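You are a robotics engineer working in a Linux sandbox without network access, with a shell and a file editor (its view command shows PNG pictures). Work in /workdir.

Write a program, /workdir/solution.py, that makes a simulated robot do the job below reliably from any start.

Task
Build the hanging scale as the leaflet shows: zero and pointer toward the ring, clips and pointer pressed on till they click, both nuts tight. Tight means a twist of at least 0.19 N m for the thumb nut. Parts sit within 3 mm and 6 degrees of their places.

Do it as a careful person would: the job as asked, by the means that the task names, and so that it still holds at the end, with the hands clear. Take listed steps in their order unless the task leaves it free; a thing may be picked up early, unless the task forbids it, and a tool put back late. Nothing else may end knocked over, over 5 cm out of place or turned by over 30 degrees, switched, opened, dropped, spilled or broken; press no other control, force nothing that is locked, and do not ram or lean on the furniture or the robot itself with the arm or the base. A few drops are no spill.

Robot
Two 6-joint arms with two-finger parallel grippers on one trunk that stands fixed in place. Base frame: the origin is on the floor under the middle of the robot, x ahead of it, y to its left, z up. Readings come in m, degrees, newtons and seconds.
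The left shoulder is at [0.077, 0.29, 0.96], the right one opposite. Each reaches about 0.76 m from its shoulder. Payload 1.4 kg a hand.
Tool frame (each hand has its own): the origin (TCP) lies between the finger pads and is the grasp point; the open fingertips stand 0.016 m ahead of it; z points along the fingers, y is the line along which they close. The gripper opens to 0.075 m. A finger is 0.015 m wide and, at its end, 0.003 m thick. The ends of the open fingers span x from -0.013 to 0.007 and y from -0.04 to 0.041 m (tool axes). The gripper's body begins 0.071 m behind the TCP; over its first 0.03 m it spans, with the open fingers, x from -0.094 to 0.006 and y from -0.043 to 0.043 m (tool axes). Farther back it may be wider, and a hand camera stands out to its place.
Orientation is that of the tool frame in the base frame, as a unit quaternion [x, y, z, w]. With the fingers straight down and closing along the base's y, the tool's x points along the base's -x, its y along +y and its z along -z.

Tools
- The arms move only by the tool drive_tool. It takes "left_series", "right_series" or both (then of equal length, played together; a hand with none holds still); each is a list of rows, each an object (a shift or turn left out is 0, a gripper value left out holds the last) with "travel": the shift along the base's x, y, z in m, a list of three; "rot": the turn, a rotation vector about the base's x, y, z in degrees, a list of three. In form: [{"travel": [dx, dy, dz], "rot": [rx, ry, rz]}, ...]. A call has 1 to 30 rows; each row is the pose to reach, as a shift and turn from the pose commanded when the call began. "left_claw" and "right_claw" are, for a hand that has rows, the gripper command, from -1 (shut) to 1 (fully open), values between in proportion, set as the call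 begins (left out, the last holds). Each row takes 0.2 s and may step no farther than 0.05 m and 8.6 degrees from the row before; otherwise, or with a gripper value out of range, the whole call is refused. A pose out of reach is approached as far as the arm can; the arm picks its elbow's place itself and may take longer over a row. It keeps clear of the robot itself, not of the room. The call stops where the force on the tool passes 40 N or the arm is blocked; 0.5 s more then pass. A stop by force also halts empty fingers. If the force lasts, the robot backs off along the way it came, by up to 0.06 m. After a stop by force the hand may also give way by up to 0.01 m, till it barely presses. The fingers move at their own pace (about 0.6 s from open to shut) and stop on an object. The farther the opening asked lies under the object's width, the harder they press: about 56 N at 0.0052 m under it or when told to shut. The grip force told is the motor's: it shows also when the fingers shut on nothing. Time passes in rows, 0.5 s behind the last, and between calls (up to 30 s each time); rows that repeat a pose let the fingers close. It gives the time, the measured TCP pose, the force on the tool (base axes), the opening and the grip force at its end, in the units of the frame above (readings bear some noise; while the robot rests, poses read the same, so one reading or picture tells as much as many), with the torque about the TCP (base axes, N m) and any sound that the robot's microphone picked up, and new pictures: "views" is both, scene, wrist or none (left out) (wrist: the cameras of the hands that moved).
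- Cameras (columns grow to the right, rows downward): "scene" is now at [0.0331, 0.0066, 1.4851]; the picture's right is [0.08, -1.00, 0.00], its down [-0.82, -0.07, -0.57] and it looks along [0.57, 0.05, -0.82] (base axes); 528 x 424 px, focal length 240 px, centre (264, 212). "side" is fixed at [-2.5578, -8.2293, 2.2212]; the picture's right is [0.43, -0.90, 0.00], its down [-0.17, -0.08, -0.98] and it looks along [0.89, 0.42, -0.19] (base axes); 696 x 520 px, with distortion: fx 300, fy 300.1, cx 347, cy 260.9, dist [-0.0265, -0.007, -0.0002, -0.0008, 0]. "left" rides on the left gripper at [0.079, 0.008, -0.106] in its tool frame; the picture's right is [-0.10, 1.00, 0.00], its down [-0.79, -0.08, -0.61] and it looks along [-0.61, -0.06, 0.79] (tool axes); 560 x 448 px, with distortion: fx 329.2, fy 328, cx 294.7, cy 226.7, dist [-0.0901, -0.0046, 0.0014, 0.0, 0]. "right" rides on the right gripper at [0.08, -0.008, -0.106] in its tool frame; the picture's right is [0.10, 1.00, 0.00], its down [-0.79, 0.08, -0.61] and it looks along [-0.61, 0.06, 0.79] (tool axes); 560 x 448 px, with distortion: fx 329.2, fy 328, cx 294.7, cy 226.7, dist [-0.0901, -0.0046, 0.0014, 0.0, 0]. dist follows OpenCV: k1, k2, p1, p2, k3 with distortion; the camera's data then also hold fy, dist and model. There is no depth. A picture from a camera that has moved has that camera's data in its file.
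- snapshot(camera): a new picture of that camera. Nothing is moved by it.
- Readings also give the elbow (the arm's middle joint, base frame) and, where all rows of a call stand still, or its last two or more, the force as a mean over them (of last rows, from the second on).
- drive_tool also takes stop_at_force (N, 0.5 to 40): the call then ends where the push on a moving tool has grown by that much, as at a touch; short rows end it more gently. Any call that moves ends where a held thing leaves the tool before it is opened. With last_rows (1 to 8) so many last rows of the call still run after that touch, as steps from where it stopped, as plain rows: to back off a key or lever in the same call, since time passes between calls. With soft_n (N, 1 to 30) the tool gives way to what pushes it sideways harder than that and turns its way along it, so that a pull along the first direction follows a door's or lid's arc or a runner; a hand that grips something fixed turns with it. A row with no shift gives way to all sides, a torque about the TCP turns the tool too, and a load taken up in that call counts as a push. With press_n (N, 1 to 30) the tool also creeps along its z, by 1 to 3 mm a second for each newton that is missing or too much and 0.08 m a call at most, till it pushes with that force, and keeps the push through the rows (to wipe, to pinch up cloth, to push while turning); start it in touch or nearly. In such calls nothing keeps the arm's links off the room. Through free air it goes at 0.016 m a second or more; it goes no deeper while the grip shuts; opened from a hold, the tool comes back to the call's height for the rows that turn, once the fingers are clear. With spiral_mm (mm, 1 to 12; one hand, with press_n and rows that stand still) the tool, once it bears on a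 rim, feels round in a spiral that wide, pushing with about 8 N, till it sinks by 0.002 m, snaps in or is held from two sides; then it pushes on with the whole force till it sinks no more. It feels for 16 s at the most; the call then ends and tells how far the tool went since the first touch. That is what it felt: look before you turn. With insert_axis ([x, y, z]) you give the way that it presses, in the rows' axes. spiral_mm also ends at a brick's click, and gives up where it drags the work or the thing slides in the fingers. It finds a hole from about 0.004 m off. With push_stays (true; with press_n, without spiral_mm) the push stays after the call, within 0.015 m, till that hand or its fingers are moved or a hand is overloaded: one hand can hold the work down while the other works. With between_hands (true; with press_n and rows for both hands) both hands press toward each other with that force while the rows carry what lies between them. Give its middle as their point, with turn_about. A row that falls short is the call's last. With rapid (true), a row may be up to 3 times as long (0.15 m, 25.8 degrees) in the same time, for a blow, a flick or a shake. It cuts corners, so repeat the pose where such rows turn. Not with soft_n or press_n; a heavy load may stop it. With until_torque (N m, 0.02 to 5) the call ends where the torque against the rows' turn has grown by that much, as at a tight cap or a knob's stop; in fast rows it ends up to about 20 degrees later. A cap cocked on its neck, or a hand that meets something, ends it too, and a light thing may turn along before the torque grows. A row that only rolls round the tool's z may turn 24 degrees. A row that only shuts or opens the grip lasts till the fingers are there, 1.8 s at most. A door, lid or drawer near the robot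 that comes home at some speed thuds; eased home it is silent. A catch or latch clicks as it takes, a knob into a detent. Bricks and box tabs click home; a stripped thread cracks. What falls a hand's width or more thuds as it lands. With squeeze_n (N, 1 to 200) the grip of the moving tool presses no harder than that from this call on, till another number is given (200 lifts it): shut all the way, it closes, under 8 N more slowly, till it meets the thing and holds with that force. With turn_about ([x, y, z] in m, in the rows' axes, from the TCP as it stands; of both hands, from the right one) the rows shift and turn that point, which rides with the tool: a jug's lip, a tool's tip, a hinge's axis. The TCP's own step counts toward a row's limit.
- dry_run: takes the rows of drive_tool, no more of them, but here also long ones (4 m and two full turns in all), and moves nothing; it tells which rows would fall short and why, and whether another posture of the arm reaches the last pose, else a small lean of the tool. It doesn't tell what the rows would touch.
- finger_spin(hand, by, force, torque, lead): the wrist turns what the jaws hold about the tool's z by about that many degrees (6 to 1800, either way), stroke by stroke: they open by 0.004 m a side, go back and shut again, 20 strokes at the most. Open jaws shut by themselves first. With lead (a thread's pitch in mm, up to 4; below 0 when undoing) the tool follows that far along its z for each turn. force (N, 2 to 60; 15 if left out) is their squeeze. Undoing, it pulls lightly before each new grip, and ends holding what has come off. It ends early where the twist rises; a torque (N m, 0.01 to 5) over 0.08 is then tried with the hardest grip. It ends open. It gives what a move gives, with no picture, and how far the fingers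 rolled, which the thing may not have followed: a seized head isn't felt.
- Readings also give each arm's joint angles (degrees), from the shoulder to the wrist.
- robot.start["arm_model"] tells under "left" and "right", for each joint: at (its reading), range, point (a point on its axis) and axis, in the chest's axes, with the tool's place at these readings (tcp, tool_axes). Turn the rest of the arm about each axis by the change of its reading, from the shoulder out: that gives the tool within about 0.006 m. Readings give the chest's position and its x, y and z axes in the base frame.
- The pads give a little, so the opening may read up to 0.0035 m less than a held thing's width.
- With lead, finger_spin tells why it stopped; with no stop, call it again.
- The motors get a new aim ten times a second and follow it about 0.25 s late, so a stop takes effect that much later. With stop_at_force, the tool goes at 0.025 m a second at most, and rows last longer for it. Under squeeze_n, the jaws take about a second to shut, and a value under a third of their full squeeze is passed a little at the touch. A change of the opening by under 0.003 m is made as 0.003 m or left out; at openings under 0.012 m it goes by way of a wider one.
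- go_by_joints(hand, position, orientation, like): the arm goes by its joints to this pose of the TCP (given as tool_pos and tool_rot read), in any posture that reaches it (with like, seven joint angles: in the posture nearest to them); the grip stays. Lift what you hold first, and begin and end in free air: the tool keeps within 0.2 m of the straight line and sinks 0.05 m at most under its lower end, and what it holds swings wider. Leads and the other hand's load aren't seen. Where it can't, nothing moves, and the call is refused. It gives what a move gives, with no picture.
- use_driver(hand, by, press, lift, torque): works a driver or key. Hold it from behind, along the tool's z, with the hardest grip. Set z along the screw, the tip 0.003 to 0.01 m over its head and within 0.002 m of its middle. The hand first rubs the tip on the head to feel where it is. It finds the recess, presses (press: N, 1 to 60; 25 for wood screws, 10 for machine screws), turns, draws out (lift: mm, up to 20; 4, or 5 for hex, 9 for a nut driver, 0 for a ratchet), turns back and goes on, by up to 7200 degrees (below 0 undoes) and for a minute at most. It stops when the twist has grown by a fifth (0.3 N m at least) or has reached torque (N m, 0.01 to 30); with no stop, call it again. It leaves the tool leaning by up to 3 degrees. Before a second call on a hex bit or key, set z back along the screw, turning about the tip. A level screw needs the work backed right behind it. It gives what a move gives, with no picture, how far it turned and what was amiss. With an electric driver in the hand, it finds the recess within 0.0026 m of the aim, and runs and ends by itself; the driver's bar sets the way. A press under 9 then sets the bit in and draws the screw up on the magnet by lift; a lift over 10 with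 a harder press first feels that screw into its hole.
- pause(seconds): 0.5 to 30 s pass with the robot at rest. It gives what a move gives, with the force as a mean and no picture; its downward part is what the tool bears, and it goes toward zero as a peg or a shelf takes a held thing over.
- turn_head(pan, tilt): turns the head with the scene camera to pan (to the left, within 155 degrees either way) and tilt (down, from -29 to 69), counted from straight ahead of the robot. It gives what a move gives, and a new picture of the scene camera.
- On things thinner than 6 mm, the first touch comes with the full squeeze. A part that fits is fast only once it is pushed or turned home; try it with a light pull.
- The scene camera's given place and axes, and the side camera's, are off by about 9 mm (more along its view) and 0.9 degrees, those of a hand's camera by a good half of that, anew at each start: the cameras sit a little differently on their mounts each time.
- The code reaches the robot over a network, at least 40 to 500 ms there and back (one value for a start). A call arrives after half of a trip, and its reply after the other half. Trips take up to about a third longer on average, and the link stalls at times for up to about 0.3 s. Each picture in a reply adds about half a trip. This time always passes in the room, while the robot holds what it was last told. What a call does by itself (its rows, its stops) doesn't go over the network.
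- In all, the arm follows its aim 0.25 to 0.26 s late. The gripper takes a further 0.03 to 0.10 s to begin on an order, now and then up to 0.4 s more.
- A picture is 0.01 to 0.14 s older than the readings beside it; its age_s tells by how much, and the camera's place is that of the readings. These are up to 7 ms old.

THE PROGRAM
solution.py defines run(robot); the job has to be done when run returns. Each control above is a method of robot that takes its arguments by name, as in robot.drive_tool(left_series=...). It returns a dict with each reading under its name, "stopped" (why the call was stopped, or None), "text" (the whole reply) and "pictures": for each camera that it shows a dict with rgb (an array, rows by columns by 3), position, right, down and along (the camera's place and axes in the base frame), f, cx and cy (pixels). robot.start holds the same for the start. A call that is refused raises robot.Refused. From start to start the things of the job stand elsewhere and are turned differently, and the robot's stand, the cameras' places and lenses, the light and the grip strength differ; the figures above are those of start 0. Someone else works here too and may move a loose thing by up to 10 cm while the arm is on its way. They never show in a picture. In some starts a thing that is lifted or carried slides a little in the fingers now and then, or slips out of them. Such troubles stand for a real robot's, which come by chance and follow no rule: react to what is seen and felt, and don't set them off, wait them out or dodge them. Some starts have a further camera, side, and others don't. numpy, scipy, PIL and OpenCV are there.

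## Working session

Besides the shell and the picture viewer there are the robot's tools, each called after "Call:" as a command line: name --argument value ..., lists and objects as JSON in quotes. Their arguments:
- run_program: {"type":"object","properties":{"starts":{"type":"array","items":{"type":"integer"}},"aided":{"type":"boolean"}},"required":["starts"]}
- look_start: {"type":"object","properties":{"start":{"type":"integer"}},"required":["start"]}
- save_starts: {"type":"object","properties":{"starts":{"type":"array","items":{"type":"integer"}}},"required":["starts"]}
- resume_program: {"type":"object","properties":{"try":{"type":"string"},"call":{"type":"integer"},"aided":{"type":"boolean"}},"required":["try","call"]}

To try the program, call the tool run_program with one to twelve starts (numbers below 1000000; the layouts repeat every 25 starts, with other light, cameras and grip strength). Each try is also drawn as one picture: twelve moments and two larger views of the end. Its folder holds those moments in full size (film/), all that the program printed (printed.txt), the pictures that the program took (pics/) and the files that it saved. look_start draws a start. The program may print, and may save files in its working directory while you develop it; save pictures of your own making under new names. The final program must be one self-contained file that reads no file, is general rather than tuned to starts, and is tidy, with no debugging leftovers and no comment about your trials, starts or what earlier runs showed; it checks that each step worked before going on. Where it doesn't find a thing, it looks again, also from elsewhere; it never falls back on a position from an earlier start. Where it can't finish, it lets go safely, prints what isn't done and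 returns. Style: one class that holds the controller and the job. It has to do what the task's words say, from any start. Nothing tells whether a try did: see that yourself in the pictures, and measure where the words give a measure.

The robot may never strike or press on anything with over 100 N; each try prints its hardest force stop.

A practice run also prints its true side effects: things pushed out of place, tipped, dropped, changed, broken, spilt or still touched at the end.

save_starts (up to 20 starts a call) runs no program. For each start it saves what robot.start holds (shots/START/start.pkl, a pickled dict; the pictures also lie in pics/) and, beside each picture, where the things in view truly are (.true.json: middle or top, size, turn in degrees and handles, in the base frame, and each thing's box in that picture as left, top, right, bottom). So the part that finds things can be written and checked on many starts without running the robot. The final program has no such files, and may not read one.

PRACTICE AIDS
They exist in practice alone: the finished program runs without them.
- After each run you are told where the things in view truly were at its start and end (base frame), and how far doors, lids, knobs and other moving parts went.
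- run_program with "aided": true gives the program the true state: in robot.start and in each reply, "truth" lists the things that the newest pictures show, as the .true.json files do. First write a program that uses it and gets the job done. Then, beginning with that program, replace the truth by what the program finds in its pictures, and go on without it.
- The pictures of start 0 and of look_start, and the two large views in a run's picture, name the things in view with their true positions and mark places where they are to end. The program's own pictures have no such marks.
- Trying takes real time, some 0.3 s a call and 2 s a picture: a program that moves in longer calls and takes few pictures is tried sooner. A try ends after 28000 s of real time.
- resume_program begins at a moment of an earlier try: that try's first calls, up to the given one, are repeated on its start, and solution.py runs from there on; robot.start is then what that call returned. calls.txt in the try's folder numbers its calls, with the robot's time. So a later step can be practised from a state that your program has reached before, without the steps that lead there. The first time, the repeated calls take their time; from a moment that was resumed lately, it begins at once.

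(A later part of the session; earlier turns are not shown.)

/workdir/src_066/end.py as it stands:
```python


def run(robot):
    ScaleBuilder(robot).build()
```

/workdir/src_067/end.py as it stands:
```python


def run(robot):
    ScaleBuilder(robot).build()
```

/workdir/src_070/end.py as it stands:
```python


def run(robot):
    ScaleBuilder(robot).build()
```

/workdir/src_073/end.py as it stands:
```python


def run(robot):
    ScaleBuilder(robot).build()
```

```bash
cd /workdir && sed -n '/^def doubt/,/^def /p' src/p1.py; sed -n '/^def fit/,/^# ---/p' src/p1.py; cat hs.py | head -30; grep -h "add bridge" runs/06[3-7]*/log.txt runs/07[03]*/log.txt | awk '{print $(NF-1)}' | sort -t t -k2 -n | tr '\n' ' '
```

```text
def doubt(T, shift, rise, lean, spin):
    """The covariance, in a body's own axes, of errors (mm and degrees) sideways, upward, in tilt and in heading."""
    R = np.kron(np.eye(2), T[:3, :3])
    return R.T @ np.diag(np.square([shift * MM, shift * MM, rise * MM, lean * DEG, lean * DEG, spin * DEG])) @ R


# ---------------------------------------------------------------- solids

COLOURS = {'blue': (45, 95, 160), 'steel': (120, 118, 118), 'black': (42, 42, 46), 'void': (8, 8, 8), 'brass': (175, 130, 30),
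           'zinc': (205, 205, 210), 'paper': (225, 215, 205), 'red': (200, 25, 25), 'wood': (120, 75, 40),
           'bench': (75, 125, 90), 'hand': (45, 43, 43), 'glass': (105, 120, 105)}
MATERIALS = list(COLOURS)
ALBEDO = np.array(list(COLOURS.values()), float)


def hull(corners, material, drawn=True):
def fit(view, solids, T0, spread, others=(), reaches=(5, 3, 2), search=0, start=None, spacing=3.0):
    """The pose of a body in the camera's frame from its edges, given a guess T0 with the covariance spread.

    Blur makes outlines and bright faces grow or shrink a little, so two such amounts are fitted along with the pose.
    share is the part of the expected edges that was found in place."""
    prior, T = block_diag(np.linalg.inv(spread), np.eye(2) / 0.4 ** 2), T0 if start is None else start
    lost = dict(T=T0, share=0.0, count=0, cov=spread)
    if search:
        e = edges(view, solids, T, others, spacing)
        if e is None:
            return lost
        T = slide(view, e, T, search)[0]
    for reach in reaches:
        e = edges(view, solids, T, others, spacing)
        if e is None:
            return lost
        for _ in range(2):
            across, offset, strength = find_edges(view, e, T, reach)
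            J = np.c_[pose_rates(view, e['P'], T, across), e['growth']]
            x, off = np.zeros(8), np.r_[untwist(inv(T0) @ T), 0, 0]
            for _ in range(4):
                miss = offset - J @ x
                w = np.minimum(strength / 0.08, 1) / (1 + (miss / (0.25 * reach)) ** 2) ** 2 / (0.4 * reach) ** 2
                H = J.T @ (w[:, None] * J) + prior
                x = np.linalg.solve(H, J.T @ (w * offset) - prior @ off)
            T = T @ twist(x[:6])
    good = (strength > 0.025) & (np.abs(miss) < 1.0)
    return dict(T=T, share=np.average(good, weights=np.minimum(e['size'], 0.8)), count=int(good.sum()), cov=np.linalg.inv(H)[:6, :6])

# harness: state of a stored shot
exec(open('/workdir/ov.py').read().split("if __name__")[0])
class Off(ScaleBuilder):
    def camera(s,v): return v['camera']
_S={}
def shots(run):
    if run not in _S:
        d=glob.glob(f'/workdir/runs/{run}*')[0]; S=pickle.load(open(d+'/shots.pkl','rb'))
        fs=[f for f in glob.glob(d+'/pics/*.png') if not os.path.basename(f).startswith('000')]; fs.sort(key=lambda f:int(os.path.basename(f).split('_')[0]))
        for i,m in enumerate(S): m['file']=fs[len(fs)-len(S)+i] if len(fs)>=len(S) else fs[i] if i<len(fs) else None
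        _S[run]=S
    return _S[run]
def state(m):
    f=m['file']; j=json.load(open(f[:-4]+'.json')); j['rgb']=cv2.imread(f)[...,::-1]; v=make_view(j); v.update(m); v['fingers']=finger_solids(m['hand'],m['opening'])
    s=blank(Off); s.mount={v['hand']:v['mount']}; s.things=[]; s.bench=.74; C=[T for k,T,h,se in m['poses'] if k=='case'][0]
    for k,T,h,se in m['poses']:
        if h:
            F=[(sh,i,P) for i,(kk,P,sh) in enumerate(m['fits']) if kk==k]; T=max(F)[2] if F else T
        t=s.add(k,T); t['held']=h
        if se: t['seat']=inv(C)@T
    return s,v
def true_yaw(m):
    for t in m['truth'] or []:
        if t['name']=='scale case': return t['yaw']
    for t in m['truth'] or []:
        if t['name']=='scale dial' and abs(t['centre'][2]-.787)<.002: return t['yaw']
t0.0 t0.0 t0.1 t0.1 t0.1 t0.2 t0.2 t0.2 t0.2 t0.2 t0.3 t0.3 t0.3 t0.3 t0.4 t0.5 t0.5 t0.5 t0.5 t0.5 t0.5 t0.6 t0.7 t0.8 t0.8 t0.8 t0.9 t0.9 t1.0 t1.0 t1.0 t1.1 t1.1 t1.2 t1.3 t1.3 t1.3 t1.3 t1.4 t1.4 t1.5 t1.5 t1.6 t1.6 t1.7 t1.7 t1.7 t1.7 t1.8 t1.8 t1.8 t1.9 t2.1 t2.2 t2.3 t2.3 t2.3 t2.4 t2.4 t2.5 t2.7 t3.1 t3.2 t3.3 t3.4 t4.8 t4.9 t5.4 t5.8 t6.1 t6.3 t6.5 t6.6 t6.7 t6.7 t6.7 t6.8 t6.8 t6.8 t6.8 t6.8 t6.9 t6.9 t6.9 t7.0 t8.0 t8.7 t9.4 t13.0 t13.4 t17.8 t19.2 t23.6 t24.1 t25.2 
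```

```bash
cd /workdir && ls && wc -l src/*.py && cat sub.py && cat build.py
```

```text
__pycache__
adds.py
aimerr.py
base.py
bias.py
bt.py
build.py
calib.pkl
calib.py
calib2.py
caseT.pkl
ck.py
cl.py
cov.py
creep.py
crop.py
det.py
dev.py
dims.py
dry.py
dt.py
e.py
e1.py
ed.py
ed.tmp.py
ed10.py
ed11.py
ed6.py
ed7.py
ed8.py
ed9.py
exp
ffit.py
fitall.py
grid.py
hold.py
hs.py
kin.py
lg.py
models.py
mont.py
nl.py
nut.py
o1.txt
o2.txt
o3.txt
off.py
ov.py
p8_old.py
params.pkl
pc.py
pics
pin.py
pk.py
refit.py
replay.py
runs
shapefit.py
shots
showstep.py
slides.py
solution.py
src
src_039
src_047
src_051
src_056
src_063
src_064
src_065
src_066
src_067
src_070
src_073
st.py
st2.py
start0
sub.py
t.py
t1.py
t10.py
t11.py
t12.py
t13.py
t14.py
t15.py
t16.py
t17.py
t18.py
t19.py
t2.py
t20.py
t21.py
t22.py
t23.py
t24.py
t25.py
t26.py
t27.py
t3.py
t4.py
t5.py
t6.py
t7.py
t8.py
t9.py
tile.py
tilts.py
tk.py
tq.py
tr.py
tv.py
v
vis.py
why.py
zoom.py
   123 src/dbg.py
     4 src/end.py
   385 src/p1.py
   235 src/p2.py
   133 src/p3.py
   330 src/p4.py
   255 src/p5.py
   273 src/p6.py
   378 src/p7.py
   357 src/p8.py
  2473 total
import glob
def sub(a,b):
    fs=[f for f in glob.glob('/workdir/src/*.py') if a in open(f).read()]
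    assert len(fs)==1,(fs,a); s=open(fs[0]).read(); assert s.count(a)==1,(s.count(a),a); open(fs[0],'w').write(s.replace(a,b))
import sys,glob,os
# build.py [experiment file [run_folder:call]] -> solution.py
os.chdir('/workdir')
parts=sorted(glob.glob('src/p*.py'))+(['src/dbg.py',sys.argv[1]] if sys.argv[1:] else ['src/end.py'])
text=''.join(open(f).read() for f in parts)
if sys.argv[1:]:
    ck=None
    if sys.argv[2:]:
        ck=[]
        for a in sys.argv[2:]:
            run,n=a.split(':'); c=glob.glob(f'/workdir/runs/{run}*/ck_{n}.pkl'); assert len(c)==1,c; ck+=c
    text+='\nRESUME=%r\n'%ck
compile(text,'solution.py','exec'); open('solution.py','w').write(text)
```

```bash
cd /workdir && cat src/p8.py
```

```text
    # ------------------------------------------------------------ fitting the parts

    def fitted(self, kind, index):
        """The part that sits in a seat; None if there is none."""
        return next((t for t in self.all(kind) if t['seat'] is not None and length(gap(t['seat'], SEATS[kind][index])[:2]) < 0.02), None)

    def check_case(self, view, spin=2, felt=False, stud=None):
        """Corrects the case's pose by a view, but not its height once that was felt; most closely at a stud, if given."""
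        rise, lean = (0.05, 0.05) if felt else (2, 0.5)
        found = self.see(view, self.case, (3, rise, lean, spin), 8)
        if found['share'] < 0.55:
            found = self.better(view, self.case, found, [self.case['T']], (6, 1.5 * rise, 2 * lean, 2 * spin), 25, 0)
        if found['share'] < 0.64 and spin > 1:
            turned = self.better(view, self.case, found, found['T'] @ turn('z', [5, -5, 10, -10]), (3, rise, lean, 3), 8, 0.08)
            found = turned if turned['count'] > 1.16 * found['count'] else found
        if found['share'] < 0.4 and felt and spin > 1:
            return self.check_case(view, spin, False, stud)
        if found['share'] < 0.35:
            return False
        self.case['T'] = found['T']
        if stud is not None:
            self.check_stud(view, stud[:3, 3])
        return True

    def check_stud(self, view, stud):
        """Corrects the case's pose by what shows around a stud. A miss across the ear is taken as a turn of the case."""
        T, found = self.case['T'], self.see(view, self.case, (1.5, 0.05, 0.02, 0.02), near=stud)
        if found['share'] < 0.6:
            wide = self.see(view, self.case, (6, 0.05, 0.02, 0.02), 30, near=stud)
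            found = wide if wide['share'] > found['share'] + 0.1 else found
        if found['share'] > 0.45:
            x, y, _ = carry(inv(T) @ found['T'], stud)
            self.case['T'] = found['T'] @ frame(stud) @ turn('z', np.degrees(np.arctan(y / x))) @ frame(-stud)

    def offset(self, thing, seat, aside=False):
        """How a held part lies off its seat, by a picture that shows both. Unless it is aside, a wide part hides much of the case."""
        kind, view = thing['kind'], self.look(thing['hand'])
        if not self.check_hold(thing, view):
            raise Mishap(f'the {kind} has slipped')
        spin, hidden = 0.02 if kind in BULKY and not aside else 2, kind == 'dial' and not aside
        if not self.check_case(view, spin, thing['felt'] or hidden, seat if kind == 'nut' else None) and not hidden or self.near_edge():
            raise Mishap('the case has moved')
        x = gap(self.case['T'] @ seat, self.pose(thing))
        if length(x[3:]) > ASKEW:
            raise Mishap(f'the {kind} is held the wrong way')
        return x

    def approach(self, thing, seat, height):
        """Carries a part to a height over its seat. The dial is first held beside it, so that the case shows well."""
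        hand = thing['hand']
        if thing['kind'] == 'dial':
            tools = raised(self.case['T'] @ seat, height + 0.005) @ inv(thing['hold']) @ frame(np.outer((1, -1), (0, 0.06, 0)))
            self.travel(hand, tools[self.strain(hand, tools).argmin()])
            self.offset(thing, seat, True)
        self.travel(hand, raised(self.case['T'] @ seat, height) @ inv(thing['hold']))
        self.aim(thing, seat, height, 1.5 * MM)

    def aim(self, thing, seat, height, close):
        """Brings a held part to a height over its seat."""
        hand, size = thing['hand'], np.abs(POINTS[thing['kind']][:, :2]).max()
        for _ in range(5):
            x = np.r_[height * UP, 0, 0, 0] - self.offset(thing, seat)
            straight = length(x[3:5]) < 1.2 * DEG and abs(x[5]) * size < 1.5 * close
            if straight and length(x[:2]) < close and abs(x[2]) < 2 * MM:
                break
            goal = frame(x[:3]) @ self.tool(hand) if straight else raised(self.case['T'] @ seat, height) @ inv(thing['hold'])
            self.settle(hand, goal, 0.7 * close, 3)

    def gauge(self, thing, seat):
        """Touches the cover's rim with a held nut, to learn just how high the nut is."""
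        rim = rim_by(seat)
        self.travel(thing['hand'], raised(self.case['T'] @ rim, 0.02) @ inv(thing['hold']))
        self.aim(thing, rim, 0.014, 1.5 * MM)
        self.press(thing['hand'], 3, 0.02)
        thing['felt'] = True
        self.reckon(thing, self.pose(thing)[2, 3] - self.offset(thing, rim)[2])
        self.lift(thing['hand'], 0.008)

    def next_try(self, thing, missed, bias=0):
        """The likeliest shift of a seat after its pin was missed at these shifts. A view errs most along its own direction."""
        way = self.sight(thing) * (1, 1, 0) @ self.case['T'][:3, :3]
        spread = np.linalg.inv(np.eye(3) * (1.1 * MM) ** 2 + np.outer(way, way) * (3 * MM) ** 2)
        off = PROBES + bias * way
        chance = np.exp(-0.5 * (off @ spread * off).sum(1))
        for shift in missed:
            chance *= 1 - 0.6 * np.exp(-(length(PROBES[:, :2] - shift[:2]) / (1.3 * MM)) ** 4)
        return frame(PROBES[chance.argmax()])

    def insert(self, thing, seat):
        """Lowers a held part onto its seat. Where it bears on a pin's top instead, it is aimed anew or felt into place."""
        hand, kind, missed = thing['hand'], thing['kind'], []
        gates = np.array(GATES[kind]) * MM - seat[2, 3]
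        top, gate = max(gates[0] + 0.012, 0.072 - seat[2, 3]), gates[0]
        on = gates[-1] * (0.75 if kind == 'pinion' else 0.5)
        for attempt in range(12):
            if attempt % (3 if kind == 'dial' else 12) == 0:
                self.approach(thing, seat, top)
            goal, hover = self.next_try(thing, missed) @ seat, gate + (4 if thing['felt'] else 6) * MM
            self.settle(hand, raised(self.case['T'] @ goal, hover) @ inv(thing['hold']), MM, 2)
            self.aim(thing, goal, hover, 0.6 * MM)
            self.press(hand, 4, hover)
            x = self.offset(thing, seat)
            if attempt % 2 and kind != 'nut' and x[2] > (on if kind == 'pinion' else min(on, 6 * MM)) and length(x[:2]) < 4 * MM:
                self.press(hand, 7, 0, spiral_mm=3)
                x = self.offset(thing, seat)
            if kind == 'nut' and x[2] < -2.5 * MM:
                raise Mishap('the nut has gone down beside its stud')
            if length(x[:2]) > 5 * MM:
                gate = gates[0]
            elif x[2] < on and length(x[:2]) < 4 * MM:
                return
            else:
                before, gate, thing['felt'] = gate, gates[np.abs(gates - x[2]).argmin()], True
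                self.reckon(thing, self.pose(thing)[2, 3] + np.clip(gate - x[2], -3 * MM, 3 * MM) * (kind != 'nut'))
                if gate != before:
                    missed = []
                elif attempt or kind == 'nut':
                    missed += [gap(seat, goal), gap(seat, inv(self.case['T']) @ self.pose(thing))]
            self.lift(hand, gate + 4 * MM - x[2])
        raise Mishap(f'the {kind} does not go on')

    def cap(self, cover, seat):
        """Sets the cover on: first the ear that is held, with the other one high; then that one is swept over its stud."""
        hand, side, missed = cover['hand'], np.sign(inv(cover['hold'])[0, 3]), []
        ears, nudge = frame(np.outer((side, -side), (0.106, 0, 0))), np.eye(4)

        def hinged(height, pitch, yaw=0):
            held = raised(self.case['T'] @ nudge @ seat, height) @ ears[0] @ turn('z', yaw) @ turn('y', side * pitch) @ ears[1]
            return held @ inv(cover['hold'])

        def misses(aside=False):
            self.offset(cover, seat, aside)
            return gap(self.case['T'] @ seat @ ears, self.pose(cover) @ ears)[:, :3] @ self.case['T'][:3, :3]

        for attempt in range(10):
            self.travel(hand, frame(self.case['T'][:3, 1] * 0.035 * (-1) ** attempt) @ hinged(0.05, 4))
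            misses(True)
            nudge = self.next_try(cover, missed, 1.5 * MM)
            self.travel(hand, hinged(0.036, 4))
            for height in (0.032, 0.025, 0.024):
                self.settle(hand, hinged(height, 4), 0.6 * MM, 3)
                if height > 0.024:
                    misses()
            self.press(hand, 4, 0.012)
            near = misses()[0]
            if near[2] < 0.012 and length(near[:2]) < 5 * MM:
                nudge = frame(near * (1, 1, 0))
                self.settle(hand, hinged(0.007, 4), MM, 2)
                u = np.linspace(0, 1, 48)
                self.drive(hand, [hinged(0.007, pitch, yaw) for pitch, yaw in zip(4 - 4.5 * u, 2 * np.sin(6 * np.pi * u))])
                self.ease(hand, self.lower(hand, hinged(0, -0.5), 2 * MM), 2 * MM)
                near, far = misses()
                if near[2] < 5 * MM and far[2] < 9 * MM and length(far[:2]) < 8 * MM:
                    return
            else:
                missed += [nudge[:3, 3], near]
            self.lift(hand, 0.032 - near[2])
        raise Mishap('the cover does not go on')

    def snap(self, thing):
        """Presses a part home till it is heard to click."""
        for force in (10, 18, 26, 26):
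            if 'snap' in self.heard or 'click' in self.heard:
                break
            self.bear(thing['hand'], [self.tool(thing['hand'])] * 4, thing['hold'][:3, 3], -force * UP)
        if 'snap' not in self.heard and 'click' not in self.heard:
            raise Mishap(f"the {thing['kind']} does not click")

    def touch_rim(self, hand, seat, stroke):
        """Touches the cover's rim with shut fingers, well beside the nut that they turn, to learn just how high it is for this arm."""
        shifts = frame((turn('z', [30, -30]) @ rim_by(seat))[:, :3, 3] - seat[:3, 3] - GRIP * UP)
        tools = (shifts @ stroke[:, None]).reshape(-1, 4, 4)
        tool = tools[(self.strain(hand, self.case['T'] @ tools) + 0.1 * np.arange(len(tools))).argmin()]
        self.travel(hand, raised(self.case['T'] @ tool, 0.035), SHUT)
        if not self.check_case(self.look(hand)):
            raise Mishap('the case has moved')
        self.settle(hand, raised(self.case['T'] @ tool, 0.01), MM, 2)
        self.press(hand, 3, 0.015)
        rise = gap(self.case['T'] @ tool, self.tool(hand))[2] + MM / 2
        if abs(rise) > 10 * MM:
            raise Mishap("the cover's rim is not where it was seen")
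        self.case['T'] = raised(self.case['T'], rise)

    def tighten(self, index):
        """Runs a nut down its stud stroke by stroke till it is snug, then slowly turns it tight."""
        nut, seat, snug, tight = self.fitted('nut', index), SEATS['nut'][index], 0, False
        cost = np.minimum(*self.spinning(index, np.array([self.case['T'], self.site])) + np.reshape((0, 5), (2, 1, 1, 1)))
        if np.isinf(cost.min()):
            raise RuntimeError('a nut is out of reach')
        k, span, first = np.unravel_index(cost.argmin(), cost.shape)
        hand, poses = HANDS[k], seat @ np.roll(SPINS, -first, 0)[:STROKES[span] + 1]
        self.make_way(hand)
        self.touch_rim(hand, seat, poses)
        self.travel(hand, raised(self.case['T'] @ poses[0], 0.03), WIDE)
        places, pull = [], np.zeros(3)
        for stroke in range(120):
            if not self.check_case(self.look(hand), 2, True, seat) or self.near_edge():
                break
            places.append((self.case['T'] @ seat)[:3, 3] * (1, 1, 0))
            if stroke:  # a stroke tends to drag the scale along, so the next one pulls against that
                pull = pull - 0.6 * (places[-1] - places[-2]) - 0.12 * (places[-1] - places[0])
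                pull *= 0.012 / max(length(pull), 0.012)
            else:
                self.settle(hand, raised(self.case['T'] @ poses[0], 0.018), MM, 2)
            self.settle(hand, self.case['T'] @ poses[0], MM, 2)
            self.grip(hand, 0)
            if self.opening(hand) < 0.02:
                break
            path = self.case['T'] @ (seat @ turn('z', -np.arange(1.5, 16, 1.5)) @ inv(seat) @ poses[0] if snug else poses[1:])
            path[:, :3, 3] += np.outer(np.linspace(0, not snug, len(path) + 1)[1:], pull)
            resisted = not self.drive(hand, path, until_torque=TWISTS[snug])
            turned = -gap(self.case['T'] @ poses[0], self.tool(hand))[5]
            nut['seat'] = raised(seat, max(nut['seat'][2, 3] - seat[2, 3] - PITCH * turned / (2 * np.pi), -THREAD))
            if snug and resisted:
                tight = True
                break
            back = self.case['T'] @ poses[max(round(turned / (7.5 * DEG)), 0)::-1]
            back[:, :3, 3] += np.outer(np.linspace(1, 0, len(back)), gap(back[0], self.tool(hand))[:3] * (1, 1, 0)) + 6 * MM * UP
            self.drive(hand, [self.tool(hand), self.tool(hand), back[0], *back], WIDE, 5)
            snug = (snug + 1) % len(TWISTS) if snug or resisted else 0
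        seat = raised(seat, -THREAD) if tight else nut['seat']
        nut.update(hand=hand, hold=inv(self.tool(hand)) @ self.pose(nut), seat=None)
        self.release(nut, seat, tight)
        if not tight:
            raise Mishap('a nut is not tight')

    def seat_of(self, kind, index):
        """Where a part is to go in the case. A spring goes by the pins of the two bars as they truly lie."""
        seat = SEATS[kind][index]
        if kind == 'spring':
            a, b = [carry(self.all(bar)[0]['seat'], (seat[0, 3], 0, 0)) for bar in ('hook bar', 'hanger')]
            seat = frame((*(a + b)[:2] / 2, seat[2, 3])) @ turn('z', np.degrees(np.arctan2(a[0] - b[0], b[1] - a[1])))
        return seat

    def release(self, thing, seat, fast=False):
        """Lets a part go and looks, from several sides if need be, whether it sits in its place. Gives how it lies off that.

        A part that was felt or heard to be fast counts as in place in any case."""
        hand, kind = thing['hand'], thing['kind']
        self.let_go(thing)
        thing['T'] = self.case['T'] @ seat
        for again in range(4):
            view = self.glance(middle(kind, thing['T']), close_range(kind)) if again else self.look(hand)
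            if view and self.check_case(view, stud=seat if kind == 'nut' else None):
                found = self.see(view, thing, (1.5, 0.3, 0.05, 2 if kind != 'cover' else 0.3), 6, self.case['T'] @ seat)
                x = gap(self.case['T'] @ seat, found['T'])
                if found['share'] > 0.5 and (found['headed'] and length(x[:2]) < 5 * MM if kind == 'dial' else length(x[:2]) < 2.4 * MM):
                    thing['seat'], self.views = inv(self.case['T']) @ found['T'] if kind in PLAYING else seat, []
                    return x
            elif again:
                self.seek_case()
                thing['T'] = self.case['T'] @ seat
        if not fast:
            self.seek(thing)
            x = gap(self.case['T'] @ seat, thing['T'])
            if kind != 'nut' or length(x[:2]) > 6 * MM or length(x[3:5]) > 12 * DEG:
                raise Mishap(f'the {kind} is not in its place')
        thing['seat'], self.views = seat, []
        return np.zeros(6)

    def straighten(self, thing, hand, grasp, seat):
        """Takes hold of a part on its pin again and turns it true. The dial is also centred, lest it ride on the case's wall."""
        kind = thing['kind']
        G, width = self.grasps[kind]['tool'][grasp], self.grasps[kind]['width'][grasp]
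        self.make_way(hand)
        self.travel(hand, raised(self.pose(thing) @ G, 0.03), width + 8 * MM)
        for height in (0.016, 0.012):
            self.check_case(self.look(hand))
            self.settle(hand, raised(self.pose(thing) @ G, height), 0.7 * MM, 3)
        self.lower(hand, self.pose(thing) @ G, 0)
        self.grip(hand, 0)
        thing.update(hand=hand, hold=inv(self.tool(hand)) @ self.pose(thing), seat=None, share=0.8, depth=0)
        for _ in range(2):
            x, axis = self.offset(thing, seat), frame(self.pose(thing)[:3, 3])
            shift = frame(-x[:3] * (1, 1, 0) * (kind == 'dial'))
            self.settle(hand, shift @ axis @ turn('z', -x[5] / DEG) @ inv(axis) @ self.tool(hand), 0.6 * MM, 2)

    def fit_part(self, kind, index):
        if np.isinf(self.seating(kind, index, self.case['T'][None]).min()):
            self.move_case([(kind, index)])
        final = self.seating(kind, index, self.case['T'][None])[0]
        thing = min((t for t in self.loose() if t['kind'] == kind), key=lambda t: self.route(t, final.min(0))[0])
        self.fetch(thing, final.min(0))
        hand, grasp, self.heard = thing['hand'], thing['grasp'], ''
        seat = alike(kind, self.seat_of(kind, index))[final[:, HANDS.index(hand), grasp].argmin()]
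        if kind == 'nut':
            self.gauge(thing, seat)
        (self.cap if kind == 'cover' else self.insert)(thing, seat)
        if kind in CLICKING:
            self.snap(thing)
        x = self.release(thing, seat, kind in CLICKING)
        for _ in range(3):
            if abs(x[5]) > SKEW.get(kind, 180) * DEG or kind == 'dial' and length(x[:2]) > 1.95 * MM:
                self.straighten(thing, hand, grasp, seat)
                x = self.release(thing, seat, kind in CLICKING)
        if kind in SKEW and abs(x[5]) > 5 * DEG:
            raise RuntimeError(f'the {kind} does not sit straight')

    # ------------------------------------------------------------ the job

    def do_step(self, kind, index):
        self.draw_back()
        if not self.fitted(kind, index):
            self.fit_part(kind, index)
        if kind == 'nut':
            self.tighten(index)

    def empty_hands(self):
        """Puts down what the hands hold. What has fallen out of them is looked for."""
        for hand in HANDS:
            if self.now[hand + '_finger_force'] > 10 and not any(t['hand'] == hand for t in self.things):  # it grips a fitted part
                self.grip(hand, self.opening(hand) + 0.016)
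                self.lift(hand, 0.04)
        for thing in [t for t in self.things if t['hand']]:
            hand, kind = thing['hand'], thing['kind']
            stuck = not self.slide_to(hand, raised(self.tool(hand), 0.03), 0.004, stop_at_force=25)
            if stuck or self.opening(hand) < 0.7 * MM:
                self.let_go(thing)
                thing['T'] = raised(thing['T'], self.ground([thing])[cells(thing['T'][:2, 3])] - thing['T'][2, 3])
                self.seek(thing)
            elif kind == 'case':
                self.put(thing, self.site)
            else:
                k, grasp = HANDS.index(hand), thing['grasp']
                goals, costs = min(self.stopovers(kind, self.terrain()), key=lambda stop: stop[1][:, k, grasp].min())
                self.put(thing, goals[costs[:, k, grasp].argmin()])
            self.shun(thing, thing['grasp'])

    def persist(self, step, *arguments):
        """Does a step; after a mishap, gets things back in order and tries again."""
        for attempt in range(6):
            try:
                if attempt:
                    self.empty_hands()
                    self.seek_case()
                return step(*arguments)
            except Mishap as mishap:
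                print(f'Trying again: {mishap}.')
        raise RuntimeError('a step failed again and again')

    def build(self):
        left = list(ORDER)
        try:
            self.survey()
            self.persist(self.move_case, ORDER)
            while left:
                self.persist(self.do_step, *left[0])
                left.pop(0)
            print('The scale is built.')
        except (RuntimeError, Mishap, self.robot.Refused) as trouble:
            print(f'Stopped, as {trouble}. Not fitted:', ', '.join(kind for kind, _ in left))
        for step in (self.empty_hands, lambda: self.park('left'), lambda: self.park('right')):
            try:
                step()
            except (RuntimeError, Mishap, self.robot.Refused) as trouble:
                print(f'While clearing the hands, {trouble}.')
```

```bash
cd /workdir && cat src/p7.py
```

```text
    # ------------------------------------------------------------ taking, putting and drawing things

    def grip(self, hand, opening):
        self.drive(hand, [self.tool(hand)] * 2, opening)

    def lift(self, hand, height):
        self.settle(hand, raised(self.tool(hand), height), 2 * MM, 2)

    def lower(self, hand, goal, beyond):
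        """Goes slowly down to a pose and tries to go beyond, so as to bear lightly on what it meets. Gives the height left."""
        end = raised(goal, -beyond)
        self.drive(hand, self.within_reach(hand, np.array([*self.straight(self.tool(hand), end, 0.004), end])))
        return self.tool(hand)[2, 3] - goal[2, 3]

    def press(self, hand, force, depth, **options):
        """Lets the tool creep straight down, through about that depth of free air, till it bears with a force."""
        self.drive(hand, [self.tool(hand)] * min(5 + int(depth / 0.0016), 30), press_n=force, insert_axis=[0, 0, -1], **options)

    def seek(self, thing):
        """Takes a close look at a loose part, and searches for it if it is no longer there."""
        kind = thing['kind']
        if kind == 'case':
            return self.seek_case()
        place = middle(kind, thing['T'])
        self.forget(thing)
        self.unseen |= length(CHART - place[:2]) < 0.13
        view = self.glance(place, close_range(kind))
        if kind == 'cover' and view and self.fitted('pointer', 0) and self.check_case(view):  # on the case, its colour doesn't stand out
            guesses = self.case['T'] @ SEATS[kind][0] @ turn('z', [0, 12, -12])
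            found = self.better(view, thing, dict(share=0.72, headed=False), guesses, (8, 6, 6, 6), 25, 0)
            if found['headed']:
                self.add(kind, found['T'])
        self.find(kind, place)
        thing.update(T=self.things[-1]['T'])
        self.things[-1], self.views = thing, []

    def seek_case(self):
        """Looks for the case about where it was, from above, and then from elsewhere."""
        for distance in (0.3, 0.36, 0.4, 0.33, 0.3, 0.27, 0.35):
            view = self.glance(middle('case', self.case['T']), distance)
            if view and self.place_case(view):
                self.views = []
                return
        raise RuntimeError('the case is lost from sight')

    def place_case(self, view):
        """Finds the case in a view, by its dial once that is in, though it may have been pushed and turned."""
        case, dial, guesses = self.case, self.fitted('dial', 0), [self.case['T']]
        kind, seat = ('dial', dial['seat']) if dial else ('case', np.eye(4))
        own, ground = [t for t in self.things if t is case or t['seat'] is not None], self.ground([case])
        for _, poses in self.spot(view, kind, ground + seat[2, 3], own)[:1]:
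            guesses.append(max(poses[0] @ inv(seat) @ turn('z', [0, 180]), key=lambda T: T[:3, 0] @ case['T'][:3, 0]))
        found = self.better(view, case, dict(share=-1), [T @ turn('z', spin) for T in guesses for spin in (0, 7, -7)], (12, 12, 6, 8), 40, 0)
        if found['share'] < 0.5 and not dial:  # it may have fallen, and lean on something
            places = [frame(T[:3, 3] + (x, y, 0)) for T in guesses for x, y in product((0, 0.025, -0.025), repeat=2)]
            leaning = [propped('case', T @ turn('z', heading(case['T'])), ground) for T in places]
            found = self.better(view, case, found, leaning, (12, 12, 8, 8), 40, 0)
            for spins in ([0, 7, -7, 15, -15, 25, -25], [0, 7, -7]):
                found = self.better(view, case, found, found['T'] @ turn('z', spins), (12, 12, 8, 8), 40, 0)
        zero = find_zero(view, found['seen'] @ seat) if dial else None
        if zero is not None:
            found = self.see(view, case, (3, 2, 1, 3), 12, self.camera(view) @ zero @ inv(seat))
        if found['share'] > 0.5:
            case['T'] = found['T']
        return found['share'] > 0.5 and (zero is not None or not dial)

    def spy(self, view, thing, errors, search):
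        """Corrects the pose of a thing on the bench by a close view. Tells whether it showed."""
        kind, guess = thing['kind'], thing['T']
        if kind in ROUND:
            glancing = unit(guess[:3, 3] - self.camera(view)[:3, 3])[2] > -0.6
            guess, errors = self.resting(thing), (errors[0], 3 if glancing else 0.3, 0.3, errors[3])
        found = self.see(view, thing, errors, search, guess)
        if kind == 'bridge' and found['share'] < 0.93:
            found = self.better(view, thing, found, guess @ turn('x', [30, -30]), errors, search, 0.08)
        if found['share'] > 0.5:
            poses = alike(kind, found['T'])
            thing['T'] = poses[length(gap(poses, thing['T'])[:, 3:]).argmin()]
        return found['share'] > 0.5

    def sight(self, thing):
        """The direction in which a hand's camera sees what that hand holds."""
        return unit(self.pose(thing)[:3, 3] - (self.tool(thing['hand']) @ self.mount[thing['hand']])[:3, 3])

    def reckon(self, thing, height):
        """Takes a held thing to be at this height on its line of sight, as far as its size in the picture allows."""
        T, sight = self.pose(thing), self.sight(thing)
        limit = DEPTH * (2.5 if thing['felt'] else 1)
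        depth = np.clip(thing['depth'] + (height - T[2, 3]) / min(sight[2], -0.2), -limit, limit)
        thing.update(hold=inv(self.tool(thing['hand'])) @ frame(sight * (depth - thing['depth'])) @ T, depth=depth)

    def swivelled(self, hand, T, turns):
        """The poses of a held thing after these turns between the pads."""
        pivot = self.tool(hand) @ frame(TIP - 3 * MM * UP)
        return pivot @ turns @ inv(pivot) @ T

    def gripped(self, thing):
        """Whether the fingers stand as far apart as a held thing is wide where it was taken."""
        return self.opening(thing['hand']) > max(self.grasps[thing['kind']]['width'][thing['grasp']] - 4.5 * MM, 0.7 * MM)

    def check_hold(self, thing, view, play=1.5 * MM):
        """Corrects how a thing sits in the fingers by a view. Tells whether it is still there."""
        hand, kind, T, sight = thing['hand'], thing['kind'], self.pose(thing), self.sight(thing)
        last, lean = frame(-sight * thing['depth']) @ T, 1 if kind in ('dial', 'cover') else 0.05
        found = self.see(view, thing, (0.3, 0.3, lean, 0.5), 0, last)
        if found['share'] < 0.95 * thing['share']:
            found = self.better(view, thing, found, [last], (2, 1.5, lean, 2), 8, 0.06)
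        if kind == 'cover':
            found = self.better(view, thing, found, self.swivelled(hand, last, turn('y', [2, -2, 4, -4])), (1, 1, 1.5, 1), 0, 0.04)
        if kind == 'nut' and found['share'] < 0.5:
            found = self.better(view, thing, found, frame(np.outer((0, 5, -5, 10, -10), sight) * MM) @ last, (1.5, 1.5, lean, 2), 12, 0.2)
        if kind not in ROUND and found['share'] < (0.35 if kind == 'pointer' else 0.5):
            turns = np.vstack([turn('y', [0, 6, -6, 15, -15]), turn('z', [5, -5])])
            tries = [self.see(view, thing, (3, 3, 5, 4), 16, guess) for guess in self.swivelled(hand, last, turns)]
            signs = self.signs(view, MATERIALS[SHAPES[kind][0]['material']], [thing])
            found = max([found] + tries, key=lambda f: f['share'] + 2 * match(view, signs, kind, f['seen'], 0)[0] + 0.25 * (f is found))
        there = found['share'] > (0.28 if kind == 'pinion' else 0.35)
        if there:
            thing.update(hold=inv(self.tool(hand)) @ frame(sight * thing['depth']) @ found['T'], share=max(found['share'], 0.6))
            x = gap(last, found['T'])
            if length(np.cross(x[:3], sight)) < play and length(x[3:]) < ASKEW and kind != 'cover':
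                self.reckon(thing, T[2, 3])
        return there and self.gripped(thing)

    def take(self, thing, hand, grasp):
        """Picks a thing up. Tells whether it is in the hand; if not, its place has been looked at anew."""
        kind = thing['kind']
        G, width = self.grasps[kind]['tool'][grasp], self.grasps[kind]['width'][grasp]
        self.make_way(hand)
        self.travel(hand, raised(thing['T'] @ G, 0.035), width + SPARE)
        view = self.look(hand)
        if not self.spy(view, thing, (8, 6, 8, 6) if kind == 'bridge' else (8, 2, 1, 5), 30):
            self.seek(thing)
            self.shun(thing, grasp)
            return False
        if kind == 'spring' and max(self.see(view, thing, (1, 0.5, 0.3, 0.3), near=eye)['share'] for eye in EYES) < 0.55:
            self.draw_near(thing)  # that lays its eyes flat again
            return False
        for height in (0.016, 0.014):
            cost = self.handling(kind, self.resting(thing)[None], self.terrain([thing]))[0, HANDS.index(hand), grasp]
            if length(gap(self.tool(hand), thing['T'] @ G)[3:]) > ASKEW or np.isinf(cost) and height > 0.015:
                self.shun(thing, grasp)
                return False
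            self.settle(hand, raised(thing['T'] @ G, height), MM, 2)
            if height > 0.015:
                self.spy(self.look(hand), thing, (2, 1.5, 1, 2), 8)
        aloft = kind in (*ROUND, 'case', 'bridge') or thing['T'][2, 3] > self.bench + 0.03
        left = self.lower(hand, thing['T'] @ G, (1 if aloft else 6 if kind == 'cover' else 4) * MM)
        if left < 3.5 * MM:
            self.grip(hand, 0)
            if -4.5 * MM < self.opening(hand) - width < 2 * MM:
                tips = carry(self.tool(hand), gripper_points(width))[:, 2].min() - carry(thing['T'], POINTS[kind])[:, 2].min()
                thing.update(hand=hand, hold=inv(self.tool(hand)) @ raised(thing['T'], min(tips, 0)), grasp=grasp)
                thing.update(share=1.0, depth=0, felt=False)
                self.lift(hand, 0.03)
                if self.check_hold(thing, self.look(hand), 4 * MM):
                    turned = length(untwist(thing['hold'] @ G)[3:])
                    if turned > ASKEW:
                        raise Mishap(f'the {kind} is held the wrong way')
                    if kind != 'cover' or turned < SAG:
                        return True
                self.lower(hand, thing['T'] @ G, 0)
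                thing.update(hand=None)
        self.grip(hand, width + SPARE)
        self.lift(hand, 0.04)
        self.seek(thing)
        self.shun(thing, grasp)
        return False

    def shun(self, thing, grasp):
        """Makes a grasp that has failed, and those like it, dearer."""
        tools = self.grasps[thing['kind']]['tool']
        thing['misses'] = thing['misses'] + 2.0 * (length(gap(tools, tools[grasp]) * (1, 1, 1, 0.02, 0.02, 0.02)) < 0.007)

    def ease(self, hand, left, beyond):
        """Takes back most of the push that lower() left."""
        self.slide_to(hand, raised(self.tool(hand), np.clip(left + beyond - 1.5 * MM, 0, 0.012)))

    def let_go(self, thing):
        """Opens the fingers as far as there is room, and draws them off upward."""
        hand, tool, rise = thing['hand'], self.tool(thing['hand']), 0.06 if thing['kind'] == 'case' else 0.032
        thing.update(T=self.pose(thing), hand=None)
        H, widths = cv2.dilate(self.terrain(), disc(1)), self.opening(hand) + np.array([18, 14, 11, 8]) * MM
        width = next((w for w in widths if clearance(H, raised(tool, 3 * MM)[None], gripper_points(w))[0] > 0), widths[-1])
        self.grip(hand, max(width, 13 * MM))
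        self.drive(hand, self.within_reach(hand, self.straight(self.tool(hand), raised(self.tool(hand), rise), 0.006)))

    def put(self, thing, goal):
        """Puts what a hand holds down on the bench."""
        hand, kind = thing['hand'], thing['kind']
        tool = goal @ self.grasps[kind]['tool'][thing['grasp']]
        hover = (0.035 if kind == 'case' else 0.015) + max(self.bench - carry(tool @ thing['hold'], POINTS[kind])[:, 2].min(), 0)
        self.travel(hand, raised(tool, hover))
        if self.check_hold(thing, self.look(hand)):
            held = tool @ thing['hold']
            x = gap(held, goal) * (1 if kind in ROUND else (1, 1, 0, 0, 0, 1))
            if length(x[3:]) < ASKEW:
                tool = self.within_reach(hand, frame(held[:3, 3]) @ twist(x) @ frame(-held[:3, 3]) @ tool)
        self.settle(hand, raised(tool, hover - 0.005), 1.5 * MM)
        left = self.lower(hand, tool, 4 * MM)
        self.ease(hand, left, 4 * MM)
        if kind == 'case':
            self.settle(hand, raised(tool, max(left, 0)), 1.5 * MM, 3)
        self.let_go(thing)
        thing['misses'] = thing['misses'] / 2
        if length(gap(thing['T'], goal)[3:]) < 90 * DEG:
            thing['T'] = goal
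        if not self.spy(self.look(hand), thing, (6, 2, 1, 5), 20):
            self.seek(thing)

    def fish(self, thing, most):
        """Nips a small part that no proper grasp can reach, and sets it down nearer. Tells whether there was a way to."""
        kind = thing['kind']
        for height, errors, search in ((0.035, (8, 2, 1, 5), 30), (0.02, (4, 2, 1, 3), 12)):
            for _, hand, first, opening in sorted(self.nips(thing, most), key=lambda way: way[0])[:8]:
                if (last := self.landing(thing, hand, first, opening)) is not None:
                    break
            else:
                return False
            planned = middle(kind, self.resting(thing))
            self.make_way(hand)
            self.travel(hand, raised(first, height), opening)
            if not self.spy(self.look(hand), thing, errors, search):
                break
        else:
            goal = frame(middle(kind, thing['T']) - planned) @ first
            self.settle(hand, raised(goal, 0.016), MM, 2)
            self.lower(hand, goal, 0)
            for width in (opening - 7 * MM, 0):  # as fingers that stand aslant close, the lower one leaves the bench
                self.press(hand, 2, 0.006)
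                self.grip(hand, width)
            if self.opening(hand) > 5 * MM:
                grasp = length(gap(thing['T'] @ self.grasps[kind]['tool'], self.tool(hand))).argmin()
                thing.update(hand=hand, hold=inv(self.tool(hand)) @ thing['T'], grasp=grasp, share=0.6, depth=0)
                self.lift(hand, 0.03)
                self.travel(hand, raised(last, 0.015))
                self.ease(hand, self.lower(hand, last, 2 * MM), 2 * MM)
                thing.update(T=self.pose(thing), hand=None)
            self.grip(hand, opening)
            self.lift(hand, 0.04)
        self.seek(thing)
        return True

    def draw_near(self, thing):
        """Draws a part that can't be gripped where it lies to a better place, under a fingertip. Tells whether there was a way to."""
        kind, H = thing['kind'], self.terrain([thing])
        ways = list(self.rakes(thing) if kind in SMALL else self.drags(thing))
        if not ways:
            return False
        far = self.remoteness(H)
        hand, first, last, after, _ = min(ways, key=lambda way: way[4] + min(
            self.handling(kind, alike(kind, way[3])[::3], H).min(), 25 + 80 * far[square(middle(kind, way[3]))]))
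        before = thing['T']
        self.make_way(hand)
        self.travel(hand, raised(first, 0.025), 0)
        if self.spy(self.look(hand), thing, (8, 2, 1, 5), 30):
            shift = frame(carry(thing['T'] @ inv(before), first[:3, 3]) - first[:3, 3])
            first, last = self.within_reach(hand, shift @ np.array([first, last]))
            for height in (0.008, MM):
                self.settle(hand, raised(first, height), MM, 2)
            self.bear(hand, [first, *self.straight(first, last, 0.004)], TIP, 4 * unit(last[:3, 3] - first[:3, 3]) - 7 * UP)
            self.lift(hand, 0.03)
            thing['T'] = after
            thing['drawn'].append(first[:3, 3])
        self.seek(thing)
        return True

    def put_aside(self, thing):
        self.fetch(thing, np.minimum(self.seating(thing['kind'], 0, self.site[None])[0].min(0), 20), False)

    def make_room(self, thing, final, direct, dear):
        """Puts other parts aside if they alone make it so dear to take a part or to pass it on. Tells whether it did."""
        kind, others = thing['kind'], [t for t in self.loose() if t is not thing and t['kind'] not in HANDLES]
        cost, _, grasp, pose, goal = self.route(thing, final, direct, others)
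        if cost >= dear - 2 * CLEARING or np.any(self.kept):
            return False
        places = [pose] if goal is None else [pose, goal]
        taken = cv2.dilate(height_map([(SHAPES[kind], T) for T in places], 0), disc(16)) > 0
        for T in places:
            points = carry(T @ self.grasps[kind]['tool'][grasp], gripper_points(self.grasps[kind]['width'][grasp] + SPARE))
            taken[cells(points[points[:, 2] < self.bench + 0.035, :2])] = True
        self.kept = cv2.dilate(np.uint8(taken), disc(4)) * np.float32(self.bench + 2 * MM)
        way = [t for t in others if self.kept[cells(footprint(t['kind'], t['T']))].any()]
        try:
            for other in way:
                self.put_aside(other)
        finally:
            self.kept = 0
        return bool(way)

    def fetch(self, thing, final, direct=True):
        """Gets a thing into a hand, in a grasp whose final cost is low. Not direct: puts it aside."""
        clearings = 0
        for _ in range(30):
            if thing['kind'] == 'nut' and abs(thing['T'][2, 2]) < 0.9:
                self.seek(thing)  # only a view from above tells on which of its two rests it lies
            cost, hand, grasp, pose, goal = self.route(thing, final, direct)
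            if cost > final.min() + 3 * STOPOVER and (clearings < 2 or np.isinf(cost)) and self.make_room(thing, final, direct, cost):
                clearings += 1
                continue
            if np.isinf(cost):
                small = thing['kind'] in SMALL
                if not (small and self.fish(thing, 0.45) or self.draw_near(thing) or small and self.fish(thing, 0.82)):
                    self.seek(thing)
                continue
            thing['T'] = pose
            if self.take(thing, hand, grasp):
                if goal is not None:
                    self.put(thing, goal)
                if goal is None or not direct:
                    return
        raise RuntimeError(f"the {thing['kind']} could not be picked up")

    def level(self):
        return self.case['T'][2, 2] > np.cos(1.7 * DEG)

    def near_edge(self):
        return not self.on_bench(self.case['T'][:3, 3], 0.04)

    def clear_site(self, looked):
        """Puts aside what lies in the scale's way, unless it is under the case, and looks whether the parts around still lie clear."""
        while True:
            free = [t for t in self.loose() if length((middle(t['kind'], t['T']) - self.case['T'][:3, 3])[:2]) > 0.03]
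            way = [t for t in free if self.in_the_way(t, self.site[None])[0]]
            if way:
                self.put_aside(way[0])
            elif looked:
                return
            for thing in () if way else free:
                if length(middle(thing['kind'], thing['T']) - self.site[:3, 3]) < 0.25:
                    self.seek(thing)
            looked = not way

    def move_case(self, steps):
        """Clears a place on the bench where the arms can do these steps, and stands the case there."""
        if self.all('dial')[0]['seat'] is not None:
            raise RuntimeError('the scale has got out of reach')
        self.site = self.work_spot(steps)
        self.clear_site(False)
        for _ in range(4):
            self.fetch(self.case, self.handling('case', self.site[None], self.terrain([self.case]))[0])
            self.put(self.case, self.site)
            x = gap(self.case['T'], self.site)
            if not self.level():
                raise Mishap('something lies under the case')
            if length(x[:2]) < 0.008 and abs(x[5]) < 5 * DEG:
                break
        else:
            raise Mishap('the case could not be stood in its place')
        self.mark_case(0)
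        for hand in HANDS:
            self.measure_arm(hand, 3)
        self.site = self.case['T']
        self.clear_site(True)

    def draw_back(self):
        """If the case has been pushed from its place, takes it by an ear and draws it back."""
        case, x, ears = self.case, gap(self.case['T'], self.site), frame(0.04 * UP)
        if length(x[:2]) < 0.015 and abs(x[5]) < 10 * DEG or not self.level():
            return
        cost = self.handling('cover', np.array([case['T'], *self.straight(case['T'], self.site)]) @ ears, self.terrain([case])).max(0)
        if np.isinf(cost.min()):
            return
        k, grasp = np.unravel_index(cost.argmin(), cost.shape)
        hand, G = HANDS[k], ears @ self.grasps['cover']['tool'][grasp]
        self.make_way(hand)
        self.travel(hand, raised(case['T'] @ G, 0.065), 0.04)
        if not self.check_case(self.look(hand)):
            raise Mishap('the case has moved')
        self.settle(hand, raised(case['T'] @ G, 0.058), MM, 2)
        self.lower(hand, case['T'] @ G, 0)
        self.grip(hand, 0)
        self.drive(hand, self.straight(case['T'], self.site, 0.005) @ G)
        self.grip(hand, 0.04)
        self.lift(hand, 0.06)
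        case['T'] = self.site
        self.seek_case()
```

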